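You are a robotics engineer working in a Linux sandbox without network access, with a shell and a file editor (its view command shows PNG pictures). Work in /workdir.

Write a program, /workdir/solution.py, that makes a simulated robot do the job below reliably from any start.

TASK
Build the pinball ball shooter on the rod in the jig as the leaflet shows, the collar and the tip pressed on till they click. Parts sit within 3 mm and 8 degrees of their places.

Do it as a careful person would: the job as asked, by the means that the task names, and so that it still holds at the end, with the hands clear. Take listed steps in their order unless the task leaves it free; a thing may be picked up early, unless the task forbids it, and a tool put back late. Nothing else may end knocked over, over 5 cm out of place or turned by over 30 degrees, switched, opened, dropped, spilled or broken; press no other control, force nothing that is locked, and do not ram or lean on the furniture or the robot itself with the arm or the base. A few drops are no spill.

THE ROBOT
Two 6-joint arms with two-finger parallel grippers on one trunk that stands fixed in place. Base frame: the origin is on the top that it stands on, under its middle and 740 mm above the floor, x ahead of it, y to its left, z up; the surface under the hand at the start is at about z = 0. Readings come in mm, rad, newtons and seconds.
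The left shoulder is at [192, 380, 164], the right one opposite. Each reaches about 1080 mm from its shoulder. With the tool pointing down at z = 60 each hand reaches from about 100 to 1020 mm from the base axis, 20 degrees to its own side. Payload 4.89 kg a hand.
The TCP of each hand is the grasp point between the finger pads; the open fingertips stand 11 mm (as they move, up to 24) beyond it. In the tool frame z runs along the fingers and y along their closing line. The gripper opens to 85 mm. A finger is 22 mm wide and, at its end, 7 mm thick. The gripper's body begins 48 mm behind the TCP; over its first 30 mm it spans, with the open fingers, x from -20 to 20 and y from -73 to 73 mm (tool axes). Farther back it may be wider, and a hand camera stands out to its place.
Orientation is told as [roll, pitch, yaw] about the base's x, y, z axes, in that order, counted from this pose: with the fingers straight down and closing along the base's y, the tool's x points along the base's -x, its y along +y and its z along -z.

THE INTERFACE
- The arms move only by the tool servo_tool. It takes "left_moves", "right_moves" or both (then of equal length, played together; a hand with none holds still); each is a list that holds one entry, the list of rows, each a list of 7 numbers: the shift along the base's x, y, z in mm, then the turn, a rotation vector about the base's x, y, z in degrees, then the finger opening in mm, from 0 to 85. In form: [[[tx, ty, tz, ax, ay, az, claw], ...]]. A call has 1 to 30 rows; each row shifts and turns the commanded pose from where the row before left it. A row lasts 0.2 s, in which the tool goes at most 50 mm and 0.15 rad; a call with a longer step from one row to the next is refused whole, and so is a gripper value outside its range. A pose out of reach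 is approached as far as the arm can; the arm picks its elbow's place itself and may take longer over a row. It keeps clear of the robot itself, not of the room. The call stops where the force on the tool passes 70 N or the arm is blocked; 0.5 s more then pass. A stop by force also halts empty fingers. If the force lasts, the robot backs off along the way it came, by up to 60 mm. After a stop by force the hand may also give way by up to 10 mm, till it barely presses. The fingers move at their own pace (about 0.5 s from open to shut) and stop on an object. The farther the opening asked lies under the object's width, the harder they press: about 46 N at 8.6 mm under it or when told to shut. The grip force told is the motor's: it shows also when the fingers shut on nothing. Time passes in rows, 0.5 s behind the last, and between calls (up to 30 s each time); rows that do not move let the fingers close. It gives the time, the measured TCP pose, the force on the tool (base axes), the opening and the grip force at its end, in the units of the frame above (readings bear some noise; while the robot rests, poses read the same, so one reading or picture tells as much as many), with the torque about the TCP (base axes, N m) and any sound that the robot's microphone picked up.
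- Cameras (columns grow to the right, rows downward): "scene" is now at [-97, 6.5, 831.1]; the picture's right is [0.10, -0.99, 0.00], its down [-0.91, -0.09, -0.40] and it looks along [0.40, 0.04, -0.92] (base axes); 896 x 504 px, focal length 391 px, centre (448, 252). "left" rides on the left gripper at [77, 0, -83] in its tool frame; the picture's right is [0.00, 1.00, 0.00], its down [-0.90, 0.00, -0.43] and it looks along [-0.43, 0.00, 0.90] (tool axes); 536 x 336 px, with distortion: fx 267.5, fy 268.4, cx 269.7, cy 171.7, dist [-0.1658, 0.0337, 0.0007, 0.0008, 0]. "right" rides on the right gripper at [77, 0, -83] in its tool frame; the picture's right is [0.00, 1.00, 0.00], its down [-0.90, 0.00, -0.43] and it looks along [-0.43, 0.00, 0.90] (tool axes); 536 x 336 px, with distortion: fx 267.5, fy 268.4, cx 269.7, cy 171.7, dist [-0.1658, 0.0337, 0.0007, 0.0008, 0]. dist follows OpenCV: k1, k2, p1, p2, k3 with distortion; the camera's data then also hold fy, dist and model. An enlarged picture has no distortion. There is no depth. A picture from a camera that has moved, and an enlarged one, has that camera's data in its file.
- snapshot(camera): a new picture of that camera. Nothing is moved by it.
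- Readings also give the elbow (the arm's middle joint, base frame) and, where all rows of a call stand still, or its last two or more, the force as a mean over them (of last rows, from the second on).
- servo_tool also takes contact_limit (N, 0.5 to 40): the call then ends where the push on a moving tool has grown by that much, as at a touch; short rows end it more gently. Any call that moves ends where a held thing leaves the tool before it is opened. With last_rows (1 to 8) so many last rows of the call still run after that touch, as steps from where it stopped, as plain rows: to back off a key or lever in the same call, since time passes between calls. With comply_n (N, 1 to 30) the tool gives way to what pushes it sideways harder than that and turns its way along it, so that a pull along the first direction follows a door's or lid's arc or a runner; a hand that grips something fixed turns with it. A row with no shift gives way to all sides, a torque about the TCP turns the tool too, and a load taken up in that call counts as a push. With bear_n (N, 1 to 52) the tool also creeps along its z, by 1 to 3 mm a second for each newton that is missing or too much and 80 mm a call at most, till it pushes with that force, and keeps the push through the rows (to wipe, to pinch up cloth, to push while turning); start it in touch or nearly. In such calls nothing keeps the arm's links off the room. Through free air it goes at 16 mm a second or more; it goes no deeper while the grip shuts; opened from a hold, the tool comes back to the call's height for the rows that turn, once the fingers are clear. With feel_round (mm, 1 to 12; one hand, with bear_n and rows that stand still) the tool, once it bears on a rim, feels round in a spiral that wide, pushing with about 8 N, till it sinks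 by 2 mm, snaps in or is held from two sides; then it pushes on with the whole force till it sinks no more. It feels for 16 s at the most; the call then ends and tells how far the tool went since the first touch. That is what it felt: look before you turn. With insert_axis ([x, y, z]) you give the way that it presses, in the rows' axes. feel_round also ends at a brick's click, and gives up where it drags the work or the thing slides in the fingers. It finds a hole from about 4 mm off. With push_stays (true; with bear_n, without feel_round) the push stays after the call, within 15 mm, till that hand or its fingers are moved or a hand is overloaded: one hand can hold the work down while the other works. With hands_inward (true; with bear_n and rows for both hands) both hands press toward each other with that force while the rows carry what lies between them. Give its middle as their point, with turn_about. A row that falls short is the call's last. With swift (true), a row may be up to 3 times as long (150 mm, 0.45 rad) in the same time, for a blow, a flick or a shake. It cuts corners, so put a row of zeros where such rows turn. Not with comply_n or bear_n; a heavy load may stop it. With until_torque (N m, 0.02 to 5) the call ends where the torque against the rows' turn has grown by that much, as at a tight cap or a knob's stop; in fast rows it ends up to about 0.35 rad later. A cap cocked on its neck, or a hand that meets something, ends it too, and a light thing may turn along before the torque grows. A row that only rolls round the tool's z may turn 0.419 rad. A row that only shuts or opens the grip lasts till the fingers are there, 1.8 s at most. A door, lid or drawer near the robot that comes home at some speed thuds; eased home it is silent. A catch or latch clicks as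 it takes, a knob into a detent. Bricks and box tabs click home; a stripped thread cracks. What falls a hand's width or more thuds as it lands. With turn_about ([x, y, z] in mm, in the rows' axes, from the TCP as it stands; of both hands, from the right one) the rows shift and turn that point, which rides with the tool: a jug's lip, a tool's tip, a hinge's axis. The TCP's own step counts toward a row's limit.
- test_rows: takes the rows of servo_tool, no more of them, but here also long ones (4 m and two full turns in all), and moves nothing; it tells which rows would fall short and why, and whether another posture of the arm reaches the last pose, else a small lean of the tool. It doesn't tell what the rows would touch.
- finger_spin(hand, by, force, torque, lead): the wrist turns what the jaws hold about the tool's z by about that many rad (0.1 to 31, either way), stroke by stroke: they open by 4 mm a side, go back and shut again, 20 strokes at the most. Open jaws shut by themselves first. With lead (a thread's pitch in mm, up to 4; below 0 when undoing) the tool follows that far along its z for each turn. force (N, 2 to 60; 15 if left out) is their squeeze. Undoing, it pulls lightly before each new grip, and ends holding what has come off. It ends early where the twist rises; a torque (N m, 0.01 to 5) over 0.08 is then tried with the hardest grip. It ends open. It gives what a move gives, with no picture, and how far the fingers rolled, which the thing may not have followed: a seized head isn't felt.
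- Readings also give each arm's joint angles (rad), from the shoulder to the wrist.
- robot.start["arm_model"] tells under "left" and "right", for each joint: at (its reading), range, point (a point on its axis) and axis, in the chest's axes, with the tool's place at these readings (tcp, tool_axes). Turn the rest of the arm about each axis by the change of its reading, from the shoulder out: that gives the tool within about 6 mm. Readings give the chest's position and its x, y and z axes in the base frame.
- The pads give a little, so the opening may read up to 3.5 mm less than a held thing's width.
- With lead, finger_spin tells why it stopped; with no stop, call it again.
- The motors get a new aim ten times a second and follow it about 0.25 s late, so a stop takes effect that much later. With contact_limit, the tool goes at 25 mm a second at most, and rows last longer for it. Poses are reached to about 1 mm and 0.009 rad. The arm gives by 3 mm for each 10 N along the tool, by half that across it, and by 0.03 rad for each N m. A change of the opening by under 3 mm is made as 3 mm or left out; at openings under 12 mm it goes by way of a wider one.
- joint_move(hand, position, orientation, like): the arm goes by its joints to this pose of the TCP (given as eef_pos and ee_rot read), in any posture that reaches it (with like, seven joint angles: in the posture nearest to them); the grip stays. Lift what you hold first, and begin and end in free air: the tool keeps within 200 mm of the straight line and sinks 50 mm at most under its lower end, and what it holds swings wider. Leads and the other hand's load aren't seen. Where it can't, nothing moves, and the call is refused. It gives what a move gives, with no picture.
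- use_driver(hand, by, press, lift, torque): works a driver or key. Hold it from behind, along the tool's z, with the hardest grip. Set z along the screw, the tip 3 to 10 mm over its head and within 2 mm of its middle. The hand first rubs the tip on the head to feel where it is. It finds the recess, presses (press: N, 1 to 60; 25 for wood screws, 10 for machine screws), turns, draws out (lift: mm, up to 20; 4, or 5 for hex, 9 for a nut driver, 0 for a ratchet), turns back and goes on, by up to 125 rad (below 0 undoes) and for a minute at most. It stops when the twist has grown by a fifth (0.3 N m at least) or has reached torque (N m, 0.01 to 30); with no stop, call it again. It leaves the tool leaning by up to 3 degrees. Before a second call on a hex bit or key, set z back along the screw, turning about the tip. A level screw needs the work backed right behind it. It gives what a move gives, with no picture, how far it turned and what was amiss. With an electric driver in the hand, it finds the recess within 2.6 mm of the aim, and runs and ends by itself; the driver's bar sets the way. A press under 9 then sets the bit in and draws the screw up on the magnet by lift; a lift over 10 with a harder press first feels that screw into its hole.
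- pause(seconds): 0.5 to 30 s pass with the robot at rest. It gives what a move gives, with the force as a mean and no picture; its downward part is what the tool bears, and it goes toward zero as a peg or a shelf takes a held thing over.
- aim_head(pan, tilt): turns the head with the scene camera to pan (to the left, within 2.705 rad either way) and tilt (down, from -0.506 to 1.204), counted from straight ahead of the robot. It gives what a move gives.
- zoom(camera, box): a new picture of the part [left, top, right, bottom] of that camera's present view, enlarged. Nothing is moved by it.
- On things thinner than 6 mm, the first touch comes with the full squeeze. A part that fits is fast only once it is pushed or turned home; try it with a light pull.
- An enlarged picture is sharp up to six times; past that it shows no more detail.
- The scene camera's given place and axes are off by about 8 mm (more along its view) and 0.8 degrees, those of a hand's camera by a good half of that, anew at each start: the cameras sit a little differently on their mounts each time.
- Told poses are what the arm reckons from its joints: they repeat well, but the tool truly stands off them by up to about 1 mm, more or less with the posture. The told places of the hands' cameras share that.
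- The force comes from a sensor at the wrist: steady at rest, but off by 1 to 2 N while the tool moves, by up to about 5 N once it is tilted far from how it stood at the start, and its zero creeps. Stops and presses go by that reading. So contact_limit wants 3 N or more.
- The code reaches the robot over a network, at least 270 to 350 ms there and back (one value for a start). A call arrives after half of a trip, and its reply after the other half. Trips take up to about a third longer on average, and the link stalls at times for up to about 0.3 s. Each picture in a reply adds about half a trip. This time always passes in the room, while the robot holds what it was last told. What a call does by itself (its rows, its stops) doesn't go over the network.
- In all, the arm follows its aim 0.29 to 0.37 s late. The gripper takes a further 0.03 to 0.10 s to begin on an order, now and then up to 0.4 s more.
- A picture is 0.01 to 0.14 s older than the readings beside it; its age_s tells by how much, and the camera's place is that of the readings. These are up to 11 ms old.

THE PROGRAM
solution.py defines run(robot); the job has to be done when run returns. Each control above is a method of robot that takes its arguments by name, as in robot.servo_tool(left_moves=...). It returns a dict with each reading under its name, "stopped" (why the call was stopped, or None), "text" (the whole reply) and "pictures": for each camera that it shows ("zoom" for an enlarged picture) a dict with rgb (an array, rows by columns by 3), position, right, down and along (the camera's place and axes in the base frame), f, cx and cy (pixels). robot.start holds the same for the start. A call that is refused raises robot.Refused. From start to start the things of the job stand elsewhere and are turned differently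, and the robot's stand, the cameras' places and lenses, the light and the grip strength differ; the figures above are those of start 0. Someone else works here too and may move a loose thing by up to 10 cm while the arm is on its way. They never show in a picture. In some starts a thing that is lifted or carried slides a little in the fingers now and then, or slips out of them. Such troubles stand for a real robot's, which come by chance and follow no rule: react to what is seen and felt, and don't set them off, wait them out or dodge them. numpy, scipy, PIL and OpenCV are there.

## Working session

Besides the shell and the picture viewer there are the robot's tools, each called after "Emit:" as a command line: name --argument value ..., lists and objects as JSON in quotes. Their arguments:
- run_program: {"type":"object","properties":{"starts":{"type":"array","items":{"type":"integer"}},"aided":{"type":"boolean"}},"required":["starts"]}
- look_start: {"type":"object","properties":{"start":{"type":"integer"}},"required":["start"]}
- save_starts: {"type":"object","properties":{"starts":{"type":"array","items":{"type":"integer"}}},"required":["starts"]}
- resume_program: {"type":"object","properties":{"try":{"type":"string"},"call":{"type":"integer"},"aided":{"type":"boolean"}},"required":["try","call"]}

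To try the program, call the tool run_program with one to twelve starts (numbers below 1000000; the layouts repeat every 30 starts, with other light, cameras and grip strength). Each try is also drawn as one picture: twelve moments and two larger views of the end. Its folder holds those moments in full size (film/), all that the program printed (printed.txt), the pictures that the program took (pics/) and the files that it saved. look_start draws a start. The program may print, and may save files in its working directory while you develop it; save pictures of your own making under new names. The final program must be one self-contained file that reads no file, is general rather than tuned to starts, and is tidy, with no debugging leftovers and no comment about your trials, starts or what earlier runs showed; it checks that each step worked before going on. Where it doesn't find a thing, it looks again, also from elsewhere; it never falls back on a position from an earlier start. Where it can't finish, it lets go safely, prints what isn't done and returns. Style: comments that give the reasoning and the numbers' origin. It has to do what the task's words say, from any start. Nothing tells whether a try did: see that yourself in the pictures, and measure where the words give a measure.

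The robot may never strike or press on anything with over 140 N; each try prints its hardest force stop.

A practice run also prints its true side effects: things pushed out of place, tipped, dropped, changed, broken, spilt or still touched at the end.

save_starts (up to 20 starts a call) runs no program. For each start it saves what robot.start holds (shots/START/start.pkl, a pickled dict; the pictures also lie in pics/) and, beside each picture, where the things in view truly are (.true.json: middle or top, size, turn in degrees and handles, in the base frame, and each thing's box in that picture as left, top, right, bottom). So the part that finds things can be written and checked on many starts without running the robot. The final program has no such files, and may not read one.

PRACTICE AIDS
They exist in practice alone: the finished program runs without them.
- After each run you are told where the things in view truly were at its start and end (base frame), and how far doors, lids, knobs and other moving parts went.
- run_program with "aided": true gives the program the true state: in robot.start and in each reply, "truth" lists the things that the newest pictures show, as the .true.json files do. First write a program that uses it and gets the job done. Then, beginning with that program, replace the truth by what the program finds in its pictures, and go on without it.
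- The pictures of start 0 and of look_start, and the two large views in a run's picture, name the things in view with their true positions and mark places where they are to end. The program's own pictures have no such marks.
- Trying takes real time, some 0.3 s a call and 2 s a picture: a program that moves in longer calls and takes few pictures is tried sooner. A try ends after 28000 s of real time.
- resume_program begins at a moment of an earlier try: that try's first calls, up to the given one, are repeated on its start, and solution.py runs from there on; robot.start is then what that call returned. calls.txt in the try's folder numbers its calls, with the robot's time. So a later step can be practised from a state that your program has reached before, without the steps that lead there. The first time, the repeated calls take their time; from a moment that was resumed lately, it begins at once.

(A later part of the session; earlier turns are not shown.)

```bash
cd /workdir && ls && wc -l dev/*.py && cat build.sh && cat dev/p1_geom.py
```

```text
__pycache__
build.sh
dev
pics
runs
shots
solution.py
start0
tools
view
   175 dev/a_job.py
    34 dev/e1.py
    31 dev/e2.py
    33 dev/e3.py
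    36 dev/e4.py
    11 dev/e5.py
    18 dev/e6.py
    49 dev/lib0.py
   246 dev/old_p5.py
   332 dev/p1_geom.py
   338 dev/p2_plan.py
   120 dev/p3_motion.py
   113 dev/p4_view.py
   274 dev/p5_see.py
   195 dev/p6_find.py
   280 dev/p7_job.py
    59 dev/x_bot.py
    16 dev/z_drop.py
    73 dev/z_spy.py
  2433 total
#!/bin/bash
cd /workdir; cat dev/p[0-9]_*.py "$@" > solution.py; python -m py_compile solution.py && wc -l solution.py
import re
from collections import Counter
from dataclasses import dataclass, replace
from itertools import product

import cv2
import numpy as np
from scipy import ndimage, optimize
from scipy.spatial.transform import Rotation

# --------------------------------------------------------------------------------------
# Geometry (mm and rad, base frame, unless a name or a comment says otherwise)
# --------------------------------------------------------------------------------------
UP = np.array([0.0, 0.0, 1.0])
TOOL_DOWN = np.diag([-1.0, 1.0, -1.0])      # the tool's axes at roll = pitch = yaw = 0
HANDS = ("right", "left")


def turn(vector):
    return Rotation.from_rotvec(vector).as_matrix()


def heading(angle):
    return np.array([np.cos(angle), np.sin(angle), 0.0])


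def bearing(vector):
    return np.arctan2(vector[1], vector[0])


def unit(vector):
    return vector / np.linalg.norm(vector, axis=-1, keepdims=True)


def wrap(angle, period=2 * np.pi):
    return (angle + period / 2) % period - period / 2


def attitude(azimuth, lean):
    """Tool axes with the wrist leaning toward `azimuth` and the camera on the upper side.
    A negative lean tips the wrist the other way, with the camera underneath."""
    return turn(azimuth * UP) @ turn([0, lean, 0]) @ TOOL_DOWN


# --------------------------------------------------------------------------------------
# The arms. Link lengths and joint ranges are those of robot.start["arm_model"], whose
# third joint is a dummy; the left arm is the mirror image of the right one.
# --------------------------------------------------------------------------------------
SHOULDER = np.array([60.0, -420.0, 164.0])
UPPER_ARM, FOREARM, SIDE_STEP, WRIST_STEP, HAND_LENGTH = 425.0, 392.0, 134.0, 100.0, 242.0
# Ranges less a reserve of about 0.1 rad; the elbow stays bent and the wrist off its singular pose.
JOINT_LOW = np.array([-2.87, -1.55, 0.25, -1.05, 0.25, -2.95])
JOINT_HIGH = np.array([2.87, 1.85, 2.76, 4.66, 2.87, 2.95])
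MIRROR = {"right": np.array([1.0, 1.0, 1.0]), "left": np.array([1.0, -1.0, 1.0])}


def other(hand):
    return HANDS[hand == "right"]


def usable(joints):
    """Which postures are in range, with the wrist well out from the base's axis. Over that axis
    the smallest step of the tool would swing the whole arm round."""
    _, lift, elbow, pitch, _, _ = joints.T
    out = UPPER_ARM * np.sin(lift) + FOREARM * np.sin(lift + elbow) + WRIST_STEP * np.cos(lift + elbow - pitch)
    return np.all((joints > JOINT_LOW) & (joints < JOINT_HIGH), axis=1) & (out > 70)


def forward(hand, joints):
    """TCP, tool axes and the landmarks of the links for an (n, 6) array of joint angles."""
    pan, lift, elbow, pitch, swing, roll = np.atleast_2d(joints).T[:, :, None]
    out = np.cos(pan) * [1, 0, 0] + np.sin(pan) * [0, 1, 0]
    side = np.cross(UP, out)
    at_elbow = SHOULDER + UPPER_ARM * (np.sin(lift) * out + np.cos(lift) * UP)
    at_wrist = at_elbow + FOREARM * (np.sin(lift + elbow) * out + np.cos(lift + elbow) * UP)
    dip = lift + elbow - pitch
    ahead = np.cos(dip) * out - np.sin(dip) * UP
    below = -np.sin(dip) * out - np.cos(dip) * UP
    z = np.sin(swing) * below + np.cos(swing) * side
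    across = np.sin(swing) * side - np.cos(swing) * below
    x = np.sin(roll) * across - np.cos(roll) * ahead
    y = np.sin(roll) * ahead + np.cos(roll) * across
    tcp = at_wrist + SIDE_STEP * side + WRIST_STEP * ahead + HAND_LENGTH * z
    m = MIRROR[hand]
    axes = np.stack([x * m, y * m * m[1], z * m], axis=2)
    return tcp * m, axes, (SHOULDER * m + 0 * tcp, at_elbow * m, at_wrist * m, side * m, ahead * m)


def inverse(hand, tcp, axes):
    """Elbow-up joint angles, (n, 6), for n poses; rows of NaN where a pose is out of range."""
    m = MIRROR[hand]
    axes = np.reshape(axes, (-1, 3, 3))
    x, z = axes[:, :, 0] * m, axes[:, :, 2] * m
    hub = np.atleast_2d(tcp) * m - HAND_LENGTH * z - SHOULDER
    x, z = np.broadcast_to(x, hub.shape), np.broadcast_to(z, hub.shape)

    def dot(a, b):
        return np.sum(a * b, axis=1)

    with np.errstate(invalid="ignore", divide="ignore"):
        pan = wrap(bearing(hub.T) - np.arcsin(SIDE_STEP / np.hypot(hub[:, 0], hub[:, 1])))
        out = np.stack([np.cos(pan), np.sin(pan), 0 * pan], axis=1)
        side = np.cross(UP, out)
        swing = np.arccos(dot(z, side))
        dip = np.arctan2(-dot(z, out), -z[:, 2])
        ahead = np.cos(dip)[:, None] * out - np.sin(dip)[:, None] * UP
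        reach, rise = dot(hub - WRIST_STEP * ahead, out), hub[:, 2] - WRIST_STEP * ahead[:, 2]
        elbow = np.arccos((reach**2 + rise**2 - UPPER_ARM**2 - FOREARM**2) / (2 * UPPER_ARM * FOREARM))
        lift = np.arctan2(reach, rise) - np.arctan2(FOREARM * np.sin(elbow), UPPER_ARM + FOREARM * np.cos(elbow))
        roll = np.arctan2(dot(x, np.cross(ahead, z)), -dot(x, ahead))
        joints = np.stack([pan, lift, elbow, lift + elbow - dip, swing, roll], axis=1)
        joints[~usable(joints)] = np.nan
    return joints


def finger_reach(opening):
    """How far the fingertips stand beyond the TCP: 11 mm open, 24 mm shut, on the arc of
    their 57 mm parallel links."""
    return np.sqrt(57.0**2 - (opening / 2 - 4.5) ** 2) - 32.5


def hand_bubbles(opening):
    """The hand as spheres in the tool frame, a row each: x, y, z, radius and the gap to keep.
    The sizes are read from pictures of the gripper and rounded up."""
    tip, half = finger_reach(opening), opening / 2
    both = (-1, 1)
    pads = [(7 * i, j * (half + 3.6), tip - 4, 4, 2) for i in both for j in both]
    fingers = [(4 * i, j * (half + 6.5), tip - back, 7.5, 2) for i in both for j in both for back in (13, 25, 37)]
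    knuckle, heel = np.array([half + 27.5, tip - 49]), np.array([55 + 0.1 * opening, -65 - 0.3 * opening])
    outer = [(7 * i, j * y, z, 9, 3) for i in both for j in both for y, z in np.linspace(knuckle, heel, 4)]
    inner = [(0, j * y, z, 19, 3) for j in both for y, z in np.linspace([half + 8, tip - 56], [22, -86], 3)]
    palm = [(0, 0, -64, 18, 3), (0, 0, -118, 43, 5)]
    fittings = [(84, 0, -98, 21, 6), (55, 0, -114, 14, 6), (-43, 0, -95, 19, 3), (-43, 0, -110, 19, 3)]
    wrist = [(0, 0, -z, 45, 10) for z in (145, 178, 211, 244, 270)]
    return np.array(pads + fingers + outer + inner + palm + fittings + wrist)


def bubbles(hand, joints, opening):
    """A whole arm as spheres: centres (n, k, 3), radii and gaps, from the fingertips inward."""
    tcp, axes, (shoulder, elbow, wrist, side, ahead) = forward(hand, joints)
    on_hand = hand_bubbles(opening)
    centres = [tcp[:, None] + on_hand[:, :3] @ axes.transpose(0, 2, 1)]
    radii, gaps = list(on_hand[:, 3]), list(on_hand[:, 4])
    links = ((wrist + SIDE_STEP * side - 25 * ahead, wrist + SIDE_STEP * side + 60 * ahead, 46, 3),
             (wrist - 20 * side, wrist + 90 * side, 46, 4),
             (wrist + 7 * side, elbow + 7 * side, 48, 9),
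             (elbow + 10 * side, elbow + 155 * side, 66, 4),
             (elbow + 138 * side, shoulder + 138 * side, 56, 8),
             (shoulder + 150 * side, shoulder, 66, 4),
             (shoulder - 50 * UP, shoulder - 100 * UP, 68, 2))
    for a, b, radius, count in links:
        centres.append(a[:, None] + np.linspace(0, 1, count)[:, None] * (b - a)[:, None])
        radii += [radius] * count
        gaps += [14] * count
    return np.concatenate(centres, axis=1), np.array(radii), np.array(gaps)


# Ranges of spheres, in the order in which bubbles() lists them.
FINGERS, JAWS, BODY, GRIPPER = slice(0, 16), slice(0, 38), slice(38, 49), slice(0, 46)
HAND_AND_WRIST, LONG_LINKS, MOVING = slice(0, 56), slice(59, None), slice(0, -3)


def spacing(points, centres):
    """Distances from points (..., n, 3) to centres (..., m, 3), as (..., n, m)."""
    square = (np.sum(points**2, -1)[..., None] + np.sum(centres**2, -1)[..., None, :]
              - 2 * points @ np.swapaxes(centres, -1, -2))
    return np.sqrt(np.maximum(square, 0))


# --------------------------------------------------------------------------------------
# The room, as named solids. A solid is a function that gives the distance of points.
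# --------------------------------------------------------------------------------------
def capsule(a, b, radius):
    a, b = np.array(a, float), np.array(b, float)

    def distance(points):
        share = np.clip((points - a) @ (b - a) / ((b - a) @ (b - a) + 1e-9), 0, 1)
        return np.linalg.norm(points - a - share[..., None] * (b - a), axis=-1) - radius
    return distance


def slab(centre, size, yaw=0.0, rounding=0.0):
    """A box turned about z; `rounding` rounds its upright edges, up to a cylinder."""
    half, axes = np.array(size) / 2 - [rounding, rounding, 0], turn(yaw * UP)

    def distance(points):
        over = np.abs((points - centre) @ axes) - half
        flat = np.hypot(np.maximum(over[..., 0], 0), np.maximum(over[..., 1], 0)) - rounding
        return np.hypot(np.maximum(flat, 0), np.maximum(over[..., 2], 0))
    return distance


def half_space(point, outward):
    return lambda points: (points - point) @ outward


def easel(foot, facing):
    """A leaflet: an A3 sheet that leans back on a stand, as a wedge. `foot` is the middle of
    its lower edge and `facing` the way from its front to its back."""
    axes = turn(facing * UP)

    def distance(points):
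        deep, wide, high = np.moveaxis((points - foot) @ axes, -1, 0)
        profile = np.max([high * 0.485 - deep * 0.875, high - 265, deep - 193], axis=0)
        return np.hypot(np.maximum(profile, 0), np.maximum(np.abs(wide) - 210, 0))
    return distance


class Room:
    """What the arms have to keep clear of, and ways through it."""

    def __init__(self):
        # The robot's own trunk: a round foot, a plate on it and a mast that leans back.
        self.solids = {"table": half_space(np.zeros(3), UP),
                       "foot": slab([0, 0, 36], [104, 104, 72], rounding=52),
                       "plate": slab([-22, 0, 84], [196, 56, 26]),
                       "mast": capsule([0, 0, 95], [-150, 0, 750], 26),
                       "head": capsule([-150, -60, 830], [-150, 60, 830], 110)}
        self.joints, self.parks = {}, {}
        self.random = np.random.default_rng(0)

    def idle_arm(self, hand, parked=False):
        """Spheres of the arm that isn't `hand`, where it is or where it would be parked."""
        centres, radii, _ = bubbles(other(hand), (self.parks if parked else self.joints)[other(hand)], 85)
        return centres[0], radii

    def clearances(self, hand, joints, opening, ignore=(), touch=(), parked=False):
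        """The free distance round each moving sphere in each posture, and the gaps to keep.
        Solids in `ignore` don't count, those in `touch` may be as near the fingers as they like."""
        joints = np.atleast_2d(joints)
        valid = usable(joints)
        centres, radii, gaps = bubbles(hand, joints[valid], opening)
        moving = centres[:, MOVING]
        others, sizes = self.idle_arm(hand, parked)
        nearest = (spacing(moving, others) - sizes).min(axis=2)
        own = spacing(centres[:, GRIPPER], centres[:, LONG_LINKS]) - radii[LONG_LINKS] - 10
        nearest[:, GRIPPER] = np.minimum(nearest[:, GRIPPER], own.min(axis=2))
        for name, solid in self.solids.items():
            if name not in ignore:
                # The arms' bases stand in the unsurveyed ground, so only hands are kept out of it.
                which = HAND_AND_WRIST if name.startswith("unseen") else slice(None)
                distance = solid(moving[:, which])
                if name in touch:
                    distance[:, FINGERS] = np.inf
                nearest[:, which] = np.minimum(nearest[:, which], distance)
        result = np.full((len(joints), moving.shape[1]), -999.0)
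        result[valid] = nearest - radii[MOVING]
        return result, gaps[MOVING]

    def leeway(self, *arguments, **options):
        """For each posture the least clearance, as a multiple of the gap to keep: 1 is enough."""
        clearances, gaps = self.clearances(*arguments, **options)
        return (clearances / gaps).min(axis=1)

    def in_sight(self, hand, joints, eyes, points, ignore=()):
        """Whether the straight lines from points to eyes pass all solids, the idle arm and the
        long links of the arm that looks (`joints`: one posture, or one for each line)."""
        eyes, points = np.broadcast_arrays(np.atleast_2d(eyes), np.atleast_2d(points))
        rays = (eyes - points)[:, None]
        own, radii, _ = bubbles(hand, joints, 85)
        idle = self.idle_arm(hand)[0]
        clear = np.ones(len(points), bool)
        for centres, sizes in ((own[:, LONG_LINKS], radii[LONG_LINKS]), (idle[BODY.start:], radii[BODY.start:])):
            offsets = centres - points[:, None]
            shares = np.clip(np.sum(offsets * rays, axis=2) / np.sum(rays**2, axis=2), 0, 1)
            clear &= np.all(np.linalg.norm(offsets - shares[..., None] * rays, axis=2) > sizes, axis=1)
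        samples = points[:, None] + np.linspace(0, 1, 36)[:, None] ** 1.5 * rays
        for name, solid in self.solids.items():
            if name not in ("table", "block", "pegs", *ignore) and not name.startswith("unseen"):
                clear &= solid(samples).min(axis=1) > 1
        return clear

    @staticmethod
    def between(a, b, step=0.02):
        count = int(np.abs(b - a).max() / step) + 2
        return a + np.linspace(0, 1, count)[:, None] * (b - a)

    def route(self, hand, goal, opening, load=0.0):
        """Postures that lead from where the arm is to `goal`, or None: straight in joint space if
        that is free, else by a detour. A held part stands out from the fingertips by `load`."""
        start = self.joints[hand]
        if not usable(goal[None])[0]:
            return None
        ends, gaps = self.clearances(hand, [start, goal], opening)
        heights = forward(hand, [start, goal])[0][:, 2]

        def free(a, b, step=0.02):
            # Near a tight end a sphere may be as close to things as it is at that end. The hand
            # doesn't dip toward the table, where a part may have been moved.
            path = self.between(a, b, step)
            allowed = np.min([end - 1.5 + 60 * np.abs(path - pose).max(axis=1, keepdims=True)
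                              for end, pose in zip(ends, (start, goal))], axis=0)
            return (forward(hand, path)[0][:, 2].min() > min(*heights, 150) - 10
                    and np.all(self.clearances(hand, path, opening)[0] >= np.minimum(allowed, wanted)))

        def shifted(joints, by):
            tcp, axes, _ = forward(hand, joints)
            return inverse(hand, tcp + by, axes)

        def exits(joints):
            """The posture itself, and the openest ones to which the hand can be drawn from it."""
            ways = [UP] + [unit(UP + slope * heading(k * np.pi / 4)) for slope in (0.4, 1.2) for k in range(8)]
            options = shifted(joints, np.array([length * way for length in (70, 180) for way in ways]))
            room = np.minimum(self.clearances(hand, options, opening)[0] - wanted, 20).min(axis=1)
            return [joints] + [options[k] for k in np.argsort(-room, kind="stable")[:12]
                               if room[k] > 0 and free(joints, options[k])][:3]

        # In transit the lagging arm cuts corners, so it keeps 35 mm, or 18 if there's no such way.
        for berth in (35.0, 18.0):
            wanted = np.full(len(gaps), berth)
            wanted[FINGERS] += load
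            ways = [[]] + [[shifted(end, max(top - height, 0) * UP)[0] for end, height in zip((start, goal), heights)]
                           for top in (130, 200, 270, 340, 420)]
            for way in ways:
                way = [start, *way, goal]
                if not np.isnan(way).any() and all(free(a, b) for a, b in zip(way, way[1:])):
                    return way
            # Random stations round the direct way, with the arm drawn in or raised.
            heads, tails = exits(start), exits(goal)
            stations = start + self.random.uniform(0, 1, (600, 6)) * (goal - start)
            stations += self.random.normal([0, -0.2, -0.2, -0.4, 0, 0], 0.4, (600, 6))
            stations = stations[np.all(self.clearances(hand, stations, opening)[0] > wanted, axis=1)]
            stations = sorted(stations, key=lambda s: np.linalg.norm(s - start) + np.linalg.norm(s - goal))
            for station in heads[1:] + tails[1:] + stations[:50]:
                links = []
                for options in (heads, tails):
                    links += [next((end for end in options if free(end, station, 0.1) and free(end, station)), None)]
                    if links[-1] is None:
                        break
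                else:
                    return [start, links[0], station, links[1], goal]
        return None
```

```bash
cd /workdir && cat dev/p2_*.py
```

```text
# --------------------------------------------------------------------------------------
# The parts. Sizes are measured in enlarged pictures; the seats follow from stacking the
# parts, in the leaflet's order, on the knob that stands out of the jig.
# --------------------------------------------------------------------------------------
ROD_TOP = 196.0
JIG_SIZE = np.array([70.0, 110.0, 28.0])
BLOCK_SIZE = np.array([150.0, 60.0, 10.0])      # the board on whose peg the long spring waits
FLANGE = np.array([56.0, 44.0, 5.0])


@dataclass(frozen=True)
class Part:
    name: str
    radius: float               # where it is gripped
    length: float
    seat: float = 0.0           # height of its lower face in the finished shooter
    grip_height: float = 0.0    # of the fingers' lowest corner over that face
    clicks: bool = False


SHORT_SPRING = Part("short spring", 9.0, 19.0, 32.0, 3.0)
HOUSING = Part("housing", 9.25, 45.0, 51.0, 22.0)
LONG_SPRING = Part("long spring", 7.0, 67.0, 96.0, 30.0)
COLLAR = Part("collar", 9.0, 10.0, 164.0, 2.0, clicks=True)
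TIP = Part("tip", 8.0, 22.0, 180.5, 3.0, clicks=True)
PARTS = (SHORT_SPRING, HOUSING, LONG_SPRING, COLLAR, TIP)
# These two stay where they are, but they are looked for in the same way.
JIG = Part("jig", JIG_SIZE[0] / 2, JIG_SIZE[2])
BLOCK = Part("block", BLOCK_SIZE[1] / 2, BLOCK_SIZE[2])


@dataclass
class Pose:
    """A frame. A part's origin is the middle of its lower face, its z its own axis and its x,
    for the housing, the flange's length."""
    at: np.ndarray
    axes: np.ndarray

    def __matmul__(self, other):
        return Pose(self.at + self.axes @ other.at, self.axes @ other.axes)

    def inverted(self):
        return Pose(-self.axes.T @ self.at, self.axes.T)

    def place(self, points):
        return self.at + np.asarray(points, float) @ self.axes.T

    def shifted(self, by):
        return Pose(self.at + by, self.axes)

    @property
    def upright(self):
        return self.axes[2, 2] > 0.9


def standing(at, yaw=0.0):
    return Pose(np.array(at, float), turn(yaw * UP))


def lying(part, ground, yaw, edge=0):
    """A part on its side over a point, with its upper end toward `yaw`. The housing then slopes,
    since it rests on one of its flange's edges."""
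    slope = np.arctan2(FLANGE[edge] / 2 - part.radius, part.length - FLANGE[2]) if part is HOUSING else 0
    axes = turn(yaw * UP) @ turn([0, np.pi / 2 + slope, 0]) @ turn(edge * np.pi / 2 * UP)
    height = part.radius * np.cos(slope) + part.length / 2 * np.sin(slope)
    return Pose(ground + height * UP - part.length / 2 * axes[:, 2], axes)


def middle_of(part, pose):
    return pose.place(part.length / 2 * UP)


def ground_of(part, pose):
    """The point of its support under a resting part."""
    if pose.upright:
        return pose.at
    return middle_of(part, pose) * [1, 1, 0] + (pose.place(part.length * UP)[2] - part.radius) * UP


def swung(part, pose, angle):
    """The part turned about the vertical through its middle."""
    axes = turn(angle * UP) @ pose.axes
    return Pose(middle_of(part, pose) - part.length / 2 * axes[:, 2], axes)


def solid_of(part, pose):
    back = pose.inverted()
    pieces = [slab(part.length / 2 * UP, [2 * part.radius] * 2 + [part.length], rounding=part.radius)]
    if part is HOUSING:
        pieces.append(slab(FLANGE[2] / 2 * UP, FLANGE + [0, 0, 4], rounding=8))
    if part is BLOCK:
        pieces = [slab(part.length / 2 * UP, BLOCK_SIZE)]
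    return lambda points: np.min([piece(back.place(points)) for piece in pieces], axis=0)


def pegs_of(block):
    """The block has a peg in its middle and one 50 mm toward either this or that end."""
    pegs = [slab(block.place([x, 0, 15]), [10, 10, 12], rounding=5) for x in (-50, 0, 50)]
    return lambda points: np.min([peg(points) for peg in pegs], axis=0)


# --------------------------------------------------------------------------------------
# Choosing a grip. With the tool leaning by 40 degrees the hand camera looks straight down
# the held part's bore, and the rod passes the palm, so that a part can be led down to its
# seat. Other leans are taken as the room demands. A part that lies on its side is gripped
# from above and turned upright by tipping the whole hand.
# --------------------------------------------------------------------------------------
CAMERA_AT = np.array([77.0, 0.0, -83.0])
CAMERA_AXES = Rotation.from_matrix(np.array([[0, 1, 0], [-0.903, 0, -0.43], [-0.43, 0, 0.903]]).T).as_matrix()
PAD_HALF_WIDTH = 11.0
AZIMUTHS = np.radians(np.arange(0, 360, 7.5))
SIDE_ROOM = (8.0, 5.0, 3.0)     # per finger while it comes down beside a part; less in a tight spot


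@dataclass
class Grip:
    hand: str
    tool: Pose          # the tool's pose as the fingers shut
    held: Pose          # the part's pose in the tool frame
    width: float        # of the part between the pads
    opening: float      # on the way down
    cost: float
    goal: Pose = None   # the part's pose where it is to be let go, for a move across the table


def grip_poses(part, pose, to_rod):
    """Tool poses that would hold the part: a list of (pose, width, cost)."""
    found = []
    if pose.upright:
        tip = finger_reach(2 * part.radius)
        for degrees in (40, 32, 48, 24, 12, 0) if to_rod else (30, 15, 0, -15, -30, 45):
            lean = np.radians(degrees)
            # The part's axis runs through the pad's lowest corner, or its end when upright.
            x = -(PAD_HALF_WIDTH - 1) * np.clip(degrees / 40, -1, 1)
            height = part.grip_height + (PAD_HALF_WIDTH - abs(x)) * abs(np.sin(lean))
            for azimuth in AZIMUTHS:
                axes = attitude(azimuth, lean)
                found.append((Pose(pose.place(height * UP) - axes @ [x, 0, tip], axes), 2 * part.radius,
                              abs(degrees - (40 if to_rod else 30)) / 30))
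        return found
    way = bearing(pose.axes[:, 2])
    # (azimuth, width, place along the axis, cost): across the body with the camera at the upper
    # end, as the rod needs it. For a mere move also the other way round, by one end only, or by
    # the two end faces. The housing's flange leaves just the first way.
    holds = [(way + np.pi, 2 * part.radius, part.length * (0.7 if part is HOUSING else 0.5), 0.0)]
    freely = not to_rod and part is not HOUSING
    if freely:
        holds = [(way + half_turn, 2 * part.radius, part.length * share, 2 * abs(share - 0.5))
                 for half_turn in (0, np.pi) for share in (0.5, 0.25, 0.75, 0.1, 0.9)]
        holds += [(way + side * np.pi / 2, part.length, part.length / 2, 1.0) for side in (-1, 1) if part is TIP]
    for azimuth, width, along, extra in holds:
        for degrees in range(-36, 49 if freely else 13, 12):
            lean = np.radians(degrees)
            axes = attitude(azimuth, lean)
            # The lowest corner passes 2 mm over the table, and the stretch of the pad that is
            # level with the part's axis is centred on the place to be held.
            corner = np.array([-PAD_HALF_WIDTH * np.copysign(1, lean), 0, finger_reach(width)])
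            depth, slope = part.radius - 2.0, max(abs(np.tan(lean)), 1e-6)
            away = min(depth / slope, (2 * PAD_HALF_WIDTH - depth * abs(np.sin(lean))) / np.cos(lean))
            shift = np.copysign(1, lean) * (away - depth * slope) / 2 * heading(azimuth)
            found.append((Pose(pose.place(along * UP) - depth * UP + shift - axes @ corner, axes), width,
                          extra + abs(degrees - (-24 if to_rod else 0)) / 60))
    return found


def hover_height(part, pose):
    """How far over its gripping pose the hand waits: the fingertips clear the part by 25 mm."""
    return 25 + (part.length - part.grip_height if pose.upright else 2 * part.radius)


def lowest_on_rod(part, held):
    """The lowest height to which the hand can lead the part (`held` is its pose in the tool
    frame) before the rod's top comes too near the palm or the camera."""
    spheres = hand_bubbles(2 * part.radius)[BODY]
    x, y, z = held.inverted().place(spheres[:, :3]).T
    room = (spheres[:, 3] + spheres[:, 4] + 4) ** 2 - x**2 - y**2
    return max([part.seat, *(ROD_TOP - z + np.sqrt(np.abs(room)))[room > 0]])


def angles_between(axes, others):
    """The angles by which each of `axes` differs from the nearest of `others`; pi if there is none."""
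    traces = np.einsum("nij,mij->nm", axes, np.reshape(others, (-1, 3, 3)))
    return np.arccos(np.clip((traces.max(axis=1, initial=-1) - 1) / 2, -1, 1))


def crowding(tools, opening):
    """A cost for nearing the arms' bases, from which the robot itself keeps up to 35 mm."""
    spheres = hand_bubbles(opening)
    centres = np.array([tool.place(spheres[:, :3]) for tool in tools])
    gaps = [capsule(SHOULDER * mirror * [1, 1, 0], SHOULDER * mirror, 68)(centres) for mirror in MIRROR.values()]
    return np.maximum(40 - (np.minimum(*gaps) - spheres[:, 3]).min(axis=1), 0) / 15


class Planner:
    def __init__(self, room, jig, hand):
        self.room, self.jig = room, jig     # the jig's x points at the leaflet, its y along its length
        self.hand = hand                    # the one at work; the other is parked
        self.tried = []                     # grips chosen so far; if the part is still there, one has failed

    def column(self, hand, tools, rises, opening, ignore=(), touch=()):
        """Leeway (at most 3) of each tool pose when it is raised by each of `rises`."""
        at, axes = np.array([t.at for t in tools]), np.array([t.axes for t in tools])
        least = np.full(len(tools), 3.0)
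        for rise in rises:
            alive = least >= 1
            if alive.any():
                joints = inverse(hand, at[alive] + rise * UP, axes[alive])
                least[alive] = np.minimum(least[alive], self.room.leeway(hand, joints, opening, ignore, touch, True))
        return least

    def travel_cost(self, hand, tools, start=None):
        joints = inverse(hand, np.array([t.at for t in tools]), np.array([t.axes for t in tools]))
        start = self.room.joints[hand] if start is None else start
        return 0.08 * np.nan_to_num(np.linalg.norm(joints - start, axis=1), nan=99)

    def on_table(self, hand, part, pose, tools, opening):
        """Leeway of the fingers' way down beside a part that rests at `pose`."""
        height = ground_of(part, pose)[2]
        supports = ["table"] + [thing.name for thing in (BLOCK, JIG) if height > thing.length - 3]
        rises = np.linspace(0, hover_height(part, pose) + 15, 5)
        return self.column(hand, tools, rises, opening, (part.name,), supports)

    def down_the_rod(self, hand, tools, rises, opening, start=None):
        """The tool poses whose way down the rod is free, with their costs, the best first."""
        leeway = self.column(hand, tools, rises, opening, ("rod", "stack"))
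        costs = self.travel_cost(hand, tools, start) + 0.4 * (3 - leeway)
        return [(tools[k], costs[k]) for k in np.argsort(costs) if leeway[k] >= 1]

    def grips(self, part, pose, to_rod):
        """The grips that the room allows, the best first. A spring or the collar on its side may
        go on with either end up."""
        either_end = to_rod and not pose.upright and part not in (HOUSING, TIP)
        candidates = [(*found, seen_as) for seen_as in [pose, swung(part, pose, np.pi)][:1 + either_end]
                      for found in grip_poses(part, seen_as, to_rod)]
        failed = [grip for grip in self.tried if to_rod == (grip.goal is None)
                  and np.linalg.norm(middle_of(part, grip.tool @ grip.held) - middle_of(part, pose)) < 4]
        result = []
        for hand, width in product(HANDS, {c[1] for c in candidates}):
            rest = [c for c in candidates if c[1] == width]
            spoilt = [grip.tool.axes for grip in failed if grip.hand == hand]
            for tightness, side_room in enumerate(SIDE_ROOM):
                if not rest:
                    break
                tools, opening = [c[0] for c in rest], width + 2 * side_room
                leeway = self.on_table(hand, part, pose, tools, opening)
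                unlike = angles_between(np.array([tool.axes for tool in tools]), spoilt)
                costs = (self.travel_cost(hand, tools) + 0.4 * (3 - leeway) + 0.5 * tightness + crowding(tools, opening)
                         + 0.8 * (hand != self.hand) + 4 * np.maximum(0.5 - unlike, 0))
                result += [Grip(hand, tool, tool.inverted() @ seen_as, width, opening, own_cost + cost)
                           for (tool, _, own_cost, seen_as), gap, cost, angle in zip(rest, leeway, costs, unlike)
                           if gap >= 1 and angle > 0.05]
                rest = [c for c, gap in zip(rest, leeway) if -4 < gap < 1]
        return sorted(result, key=lambda grip: grip.cost)

    def onto_rod(self, hand, part, held, start=None):
        """Tool poses, with their costs, that put the held part's lower face at the rod's top."""
        along_jig = bearing(self.jig.axes[:, 1])
        spins = [along_jig, along_jig + np.pi] if part is HOUSING else AZIMUTHS
        tools = [standing(self.jig.place(ROD_TOP * UP), spin) @ held.inverted() for spin in spins]
        rises = np.linspace(45, lowest_on_rod(part, held) - ROD_TOP, 5)
        return self.down_the_rod(hand, tools, rises, 2 * part.radius + 16, start)

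    def straight_to_rod(self, part, pose, most_fall):
        best, tried = None, Counter()
        for grip in self.grips(part, pose, True):
            kind = (grip.hand, round(grip.held.axes[2, 2], 2))
            if best and grip.cost > best.cost:
                break
            # Round parts in the same hold have the same ways onto the rod, so two tries tell.
            if lowest_on_rod(part, grip.held) - part.seat > most_fall or tried[kind] >= (12 if part is HOUSING else 2):
                continue
            tried[kind] += 1
            ways = self.onto_rod(grip.hand, part, grip.held, inverse(grip.hand, grip.tool.at, grip.tool.axes)[0])
            if ways and (best is None or grip.cost + ways[0][1] < best.cost):
                grip.cost += ways[0][1]
                best = grip
        return best

    def by_way_of_table(self, part, pose, most_fall):
        """A grip with which the part is first moved to an open spot, from where it can go on."""
        grips = self.grips(part, pose, False)[:30]
        ground = ground_of(part, pose)
        spots = self.jig.place([(x, y, 0) for x in range(-160, 101, 40) for y in range(-320, 321, 40)])
        free = np.min([solid(spots + z * UP) for name, solid in self.room.solids.items()
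                       for z in (10, 90) if name not in ("table", part.name)], axis=0)
        spots, free = spots[free > 55], free[free > 55]
        order = np.argsort(np.linalg.norm(spots - ground, axis=1) - 3 * np.minimum(free, 110))
        for spot, spin in product(spots[order[:30]], np.radians([0, 45, -45, 90, -90, 135, -135, 180])):
            goal = swung(part, pose, spin).shifted(spot - ground)
            for hand in dict.fromkeys(grip.hand for grip in grips):
                own = [grip for grip in grips if grip.hand == hand]
                tools = [goal @ grip.held.inverted() for grip in own]
                fine = (self.on_table(hand, part, goal, tools, 40) >= 1.5) & (crowding(tools, 40) == 0)
                if fine.any() and own[np.argmax(fine)].cost < grips[0].cost + 1:
                    onward = self.straight_to_rod(part, goal, most_fall)
                    if onward and onward.cost < 2:
                        return replace(own[np.argmax(fine)], goal=goal)
        return None

    def plan(self, part, pose):
        """A spring may slide the last 60 mm by itself, which is less than a hand's width. Only
        if no move across the table helps is a longer slide accepted."""
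        return (self.straight_to_rod(part, pose, 60) or self.by_way_of_table(part, pose, 60)
                or self.straight_to_rod(part, pose, ROD_TOP))

    def choose_parks(self):
        """For each arm a folded posture that keeps its shoulder and hand far from the work."""
        work = self.jig.place([(x, y, 200) for x in (-120, 100) for y in (-250, 0, 250)])
        for hand in HANDS:
            pans = np.linspace(JOINT_LOW[0] + 0.1, JOINT_HIGH[0] - 0.1, 29)
            options = np.array([[pan, *FOLDED] for pan in pans])
            centres, radii, _ = bubbles(hand, options, 85)
            distance = (spacing(centres, work) - radii[:, None]).min(axis=1)
            merit = np.minimum(distance, 300).mean(axis=1) - 6 * np.abs(pans - self.room.joints[hand][0])
            free = self.room.clearances(hand, options, 85)[0].min(axis=1) > 35
            self.room.parks[hand] = self.room.joints[hand]
            for index in np.argsort(-merit):
                if free[index] and self.room.route(hand, options[index], 85):
                    self.room.parks[hand] = options[index]
                    break


FOLDED = (-0.15, 0.5, 0.35, np.pi / 2, 0.0)     # the joints after the first: upright, hand down


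def furnish(room, jig):
    """What follows from the jig's place. The table is 800 mm deep, with the jig 480 mm from
    the wall; beyond the surveyed width there may be other work as tall as a leaflet."""
    facing = bearing(jig.axes[:, 0])
    room.solids["jig"] = slab(jig.place(JIG_SIZE[2] / 2 * UP), JIG_SIZE + [0, 0, 2], facing)
    room.solids["rod"] = capsule(jig.at, jig.place(ROD_TOP * UP), 6)
    room.solids["wall"] = half_space(jig.place([465, 0, 0]), -jig.axes[:, 0])
    for side in (-1, 1):
        room.solids[f"unseen {side}"] = slab(jig.place([0, side * 940, 0]), [1000, 1000, 70], facing)
        room.solids[f"unseen {side} far"] = slab(jig.place([0, side * 1070, 0]), [1000, 1000, 170], facing)
        room.solids[f"unseen {side} back"] = slab(jig.place([630, side * 980, 0]), [1000, 1000, 550], facing)
```

```bash
cd /workdir && cat dev/p3_*.py dev/p4_*.py
```

```text
# --------------------------------------------------------------------------------------
# Moving the arms
# --------------------------------------------------------------------------------------
class Setback(Exception):
    """A step went wrong in a way that a fresh look and another try may mend."""


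class DeadEnd(Exception):
    """A step can't be done, however often it is tried."""


def step_between(a, b):
    return np.r_[b.at - a.at, Rotation.from_matrix(b.axes @ a.axes.T).as_rotvec(degrees=True)]


def stride(step):
    """A step's length, with the turn counted so that a row's two limits (50 mm, 0.15 rad) agree."""
    return max(np.linalg.norm(step[:3]), 5.9 * np.linalg.norm(step[3:]))


class Arms:
    REST = np.zeros(6)

    def __init__(self, robot, room):
        self.robot, self.room, self.readings = robot, room, {}
        self.claw = dict.fromkeys(HANDS, 85.0)      # the opening that each hand was last told
        self.clicks = 0
        self.note(robot.start)

    def note(self, reply):
        self.readings.update(reply)
        self.clicks += sum(line.startswith("heard") and ("snap" in line or "click" in line)
                           for line in reply["text"].splitlines())
        for hand in HANDS:
            self.room.joints[hand] = np.delete(self.readings[f"{hand}_joint angles"], 2)

    def tool(self, hand):
        return Pose(np.array(self.readings[f"{hand}_eef_pos"], float),
                    Rotation.from_euler("xyz", self.readings[f"{hand}_ee_rot"]).as_matrix() @ TOOL_DOWN)

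    def force(self, hand):
        return np.array(self.readings[f"{hand}_wrist_force"], float)

    def opening(self, hand):
        return self.readings[f"{hand}_opening"]

    def play(self, hand, steps, **options):
        """Runs the steps, a row each. True if a touch that was asked for ended them."""
        for first in range(0, len(steps), 30):
            rows = [[*map(float, step), float(self.claw[hand])] for step in steps[first:first + 30]]
            try:
                reply = self.robot.servo_tool(**{f"{hand}_moves": [rows]}, **options)
            except self.robot.Refused as refusal:
                raise Setback(f"a move was refused: {refusal}") from refusal
            self.note(reply)
            if reply["stopped"]:
                if "as was asked" in reply["text"]:
                    return True
                raise Setback(f"a move was stopped: {reply['stopped']}")
        return False

    def line(self, hand, goal, pace=30.0, **options):
        """Straight to a tool pose, at `pace` mm a row. Steps count from the measured pose, so
        the half millimetre by which the arm falls short doesn't add up."""
        step = step_between(self.tool(hand), goal)
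        count = max(int(np.ceil(stride(step) / pace)), 1)
        return self.play(hand, [step / count] * count + [self.REST], **options)

    def shift(self, hand, by, pace=30.0, **options):
        return self.line(hand, self.tool(hand).shifted(by), pace, **options)

    def fingers(self, hand, opening):
        if opening != self.claw[hand] or abs(opening - self.opening(hand)) > 3:
            self.claw[hand] = opening
            self.play(hand, [self.REST])
        return self.opening(hand)

    def would_reach(self, hand, way, goals):
        """Asks the robot, which has its own rules for keeping clear of itself, whether it would
        get to the last of the poses `way` and on to each of `goals`."""
        way = way[::-(len(way) // 24 + 1)][::-1]
        poses = [self.tool(hand), *way, *goals]
        rows = [[*map(float, step_between(a, b)), float(self.claw[hand])] for a, b in zip(poses, poses[1:])]
        try:
            text = self.robot.test_rows(**{f"{hand}_moves": [rows]})["text"]
        except self.robot.Refused:
            return False
        short = re.findall(r"\d+", text.partition("fall short:")[2].partition("(")[0])
        return all(int(row) < len(way) for row in short)

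    def go(self, hand, goal, load=0.0, then=()):
        """To a posture, round whatever is in the way; slowly where things are near. False, with
        nothing moved, if there is no way there and on to the tool poses `then`."""
        way = self.room.route(hand, goal, self.opening(hand), load)
        if way is None:
            return False
        stations, steps = [self.tool(hand)], []
        for a, b in zip(way, way[1:]):
            path = self.room.between(a, b, 0.008)
            poses = [Pose(*pose) for pose in zip(*forward(hand, path)[:2])]
            paces = np.clip(self.room.clearances(hand, path, self.opening(hand))[0].min(axis=1), 20, 45)
            for pose, after, pace in zip(poses, poses[1:] + [None], paces):
                if after is None or stride(step_between(stations[-1], after)) > pace:
                    steps.append(step_between(stations[-1], pose))
                    stations.append(pose)
            steps.append(self.REST)
        if not self.would_reach(hand, stations[1:], then):
            return False
        self.play(hand, steps)
        if self.short_of(hand, stations[-1]) > 15:
            raise Setback("the arm didn't get where it was sent")
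        return True

    def reach(self, hand, tool, load=0.0, then=()):
        return self.go(hand, inverse(hand, tool.at, tool.axes)[0], load, then)

    def short_of(self, hand, tool):
        return stride(step_between(self.tool(hand), tool))


# --------------------------------------------------------------------------------------
# Taking pictures. Only the hand cameras are used: they can go where the view is free, and
# their mounting error can be measured against the jig.
# --------------------------------------------------------------------------------------
SURVEY_RAY = np.array([0.0, -0.17, 0.985])      # camera axes: 10 degrees up, clear of the fingers
GRIP_RAY = np.array([0.0, 0.216, 0.976])        # between the fingers, as a held part is seen
FAINT_EDGE = 0.035      # change of brightness per pixel that counts half; the grain gives a third of it


def sample(image, pixels):
    """The image between its pixels, for a two-dimensional array of them; 0 outside."""
    return cv2.remap(image, pixels.real.astype(np.float32), pixels.imag.astype(np.float32), cv2.INTER_LINEAR)


def told_pose(picture):
    return Pose(np.array(picture["position"], float),
                Rotation.from_matrix(np.array([picture[key] for key in ("right", "down", "along")]).T).as_matrix())


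class View:
    """An enlarged (hence undistorted) picture. Pixels are complex numbers, column + i row."""

    def __init__(self, picture, tool, mount):
        self.tool, self.camera = tool, tool @ mount
        self.focal, self.centre = picture["f"], complex(picture["cx"] - 0.5, picture["cy"] - 0.5)
        self.rgb = cv2.GaussianBlur(np.asarray(picture["rgb"], np.float32), (0, 0), 1.0)
        red, _, blue = np.moveaxis(self.rgb, 2, 0)
        self.warmth = (red - blue) / (red + blue + 20)
        self.shade = np.log(self.rgb.mean(axis=2) + 10)
        # Slopes of the logarithm don't depend on the light. Squaring them as complex numbers
        # makes an edge look the same whichever side is the brighter, which on metal changes.
        logs = np.log(self.rgb + 15)
        slopes = (cv2.Sobel(logs, -1, 1, 0) + 1j * cv2.Sobel(logs, -1, 0, 1)) / 8
        field = np.mean(slopes**2, axis=2) / (np.mean(np.abs(slopes) ** 2, axis=2) + FAINT_EDGE**2)
        self.fields = {0: np.dstack([field.real, field.imag]).astype(np.float32)}
        self.busy = np.abs(field).astype(np.float32)

    def edges(self, pixels, blur):
        """Strength (up to 1) and doubled direction of the edges, spread over `blur` pixels."""
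        blur = round(blur * 2) / 2
        if blur not in self.fields:
            self.fields[blur] = cv2.GaussianBlur(self.fields[0], (0, 0), blur)
        return sample(self.fields[blur], pixels) @ [1, 1j]

    def project(self, points):
        x, y, depth = np.moveaxis((points - self.camera.at) @ self.camera.axes, -1, 0)
        return self.centre + self.focal * (x + 1j * y) / np.maximum(depth, 1)

    def inside(self, pixels, margin=0):
        rows, columns = self.rgb.shape[:2]
        return ((pixels.real >= margin) & (pixels.real < columns - 1 - margin)
                & (pixels.imag >= margin) & (pixels.imag < rows - 1 - margin))

    def scale(self, point):
        """Pixels per mm at a point."""
        return self.focal / ((point - self.camera.at) @ self.camera.axes[:, 2])


class Eyes:
    def __init__(self, robot, arms):
        self.robot, self.arms, self.room = robot, arms, arms.room
        self.lenses = {hand: robot.start["pictures"][hand] for hand in HANDS}
        self.mounts = {hand: arms.tool(hand).inverted() @ told_pose(self.lenses[hand]) for hand in HANDS}

    def camera(self, hand):
        return self.arms.tool(hand) @ self.mounts[hand]

    def picture(self, hand, point=None, height=None):
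        """Enlarged so that `height` mm round the point fill the picture; without one, all of it."""
        lens = self.lenses[hand]
        size = np.array(lens["rgb"].shape[1::-1], float)
        middle, half = size / 2, size / 2
        if point is not None:
            x, y, depth = self.camera(hand).inverted().place(point)
            square = (x * x + y * y) / depth**2
            bend = 1 + lens["dist"][0] * square + lens["dist"][1] * square**2
            half = half * np.clip(lens["f"] * height / depth / size[1], 1 / 6, 1)
            middle = np.clip([lens["cx"], lens["cy"]] + lens["f"] * bend * np.array([x, y]) / depth, half, size - half)
        reply = self.robot.zoom(camera=hand, box=[float(edge) for edge in (*(middle - half), *(middle + half))])
        return View(reply["pictures"]["zoom"], self.arms.tool(hand), self.mounts[hand])

    def viewpoints(self, hand, point, distance, slants, ray, ignore, unlike):
        """Free postures that see the point along `ray`, slanted by so many degrees from straight
        above (either way). Those come first that are turned well away from the views `unlike`,
        then those of the earlier slants, then the nearer ones."""
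        ray = CAMERA_AXES @ ray
        plumb = np.arctan2(-ray[0], ray[2])
        options = [(attitude(azimuth, plumb + np.radians(sign * slant)), rank) for rank, slant in enumerate(slants)
                   for sign in ((1, -1) if slant else (1,)) for azimuth in AZIMUTHS[::2]]
        axes, ranks = map(np.array, zip(*options))
        eyes = point - distance * axes @ ray
        joints = inverse(hand, eyes - axes @ self.mounts[hand].at, axes)
        free = self.room.clearances(hand, joints, 85)[0].min(axis=1) > 25
        free[free] = self.room.in_sight(hand, joints[free], eyes[free], point, ignore)
        costs = (np.linalg.norm(joints - self.room.joints[hand], axis=1) + 2 * ranks
                 + 12 * np.maximum(1.5 - angles_between(axes, [view.tool.axes for view in unlike]), 0))
        return joints[free][np.argsort(costs[free])]

    def face(self, hand, point, distance, slants, ray, ignore, unlike):
        """Goes to the best viewpoint in reach, if there is one, and opens the fingers out of the view."""
        for posture in self.viewpoints(hand, point, distance, slants, ray, ignore, unlike)[:6]:
            if self.arms.go(hand, posture):
                self.arms.fingers(hand, 85)
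                return True
        return False

    def look(self, hand, point, height, distance, slants, ignore=(), unlike=()):
        """A picture of the point from a viewpoint of that kind, or None if there is none."""
        if self.face(hand, point, distance, slants, SURVEY_RAY, ignore, unlike):
            return self.picture(hand, point, height)
        return None
```

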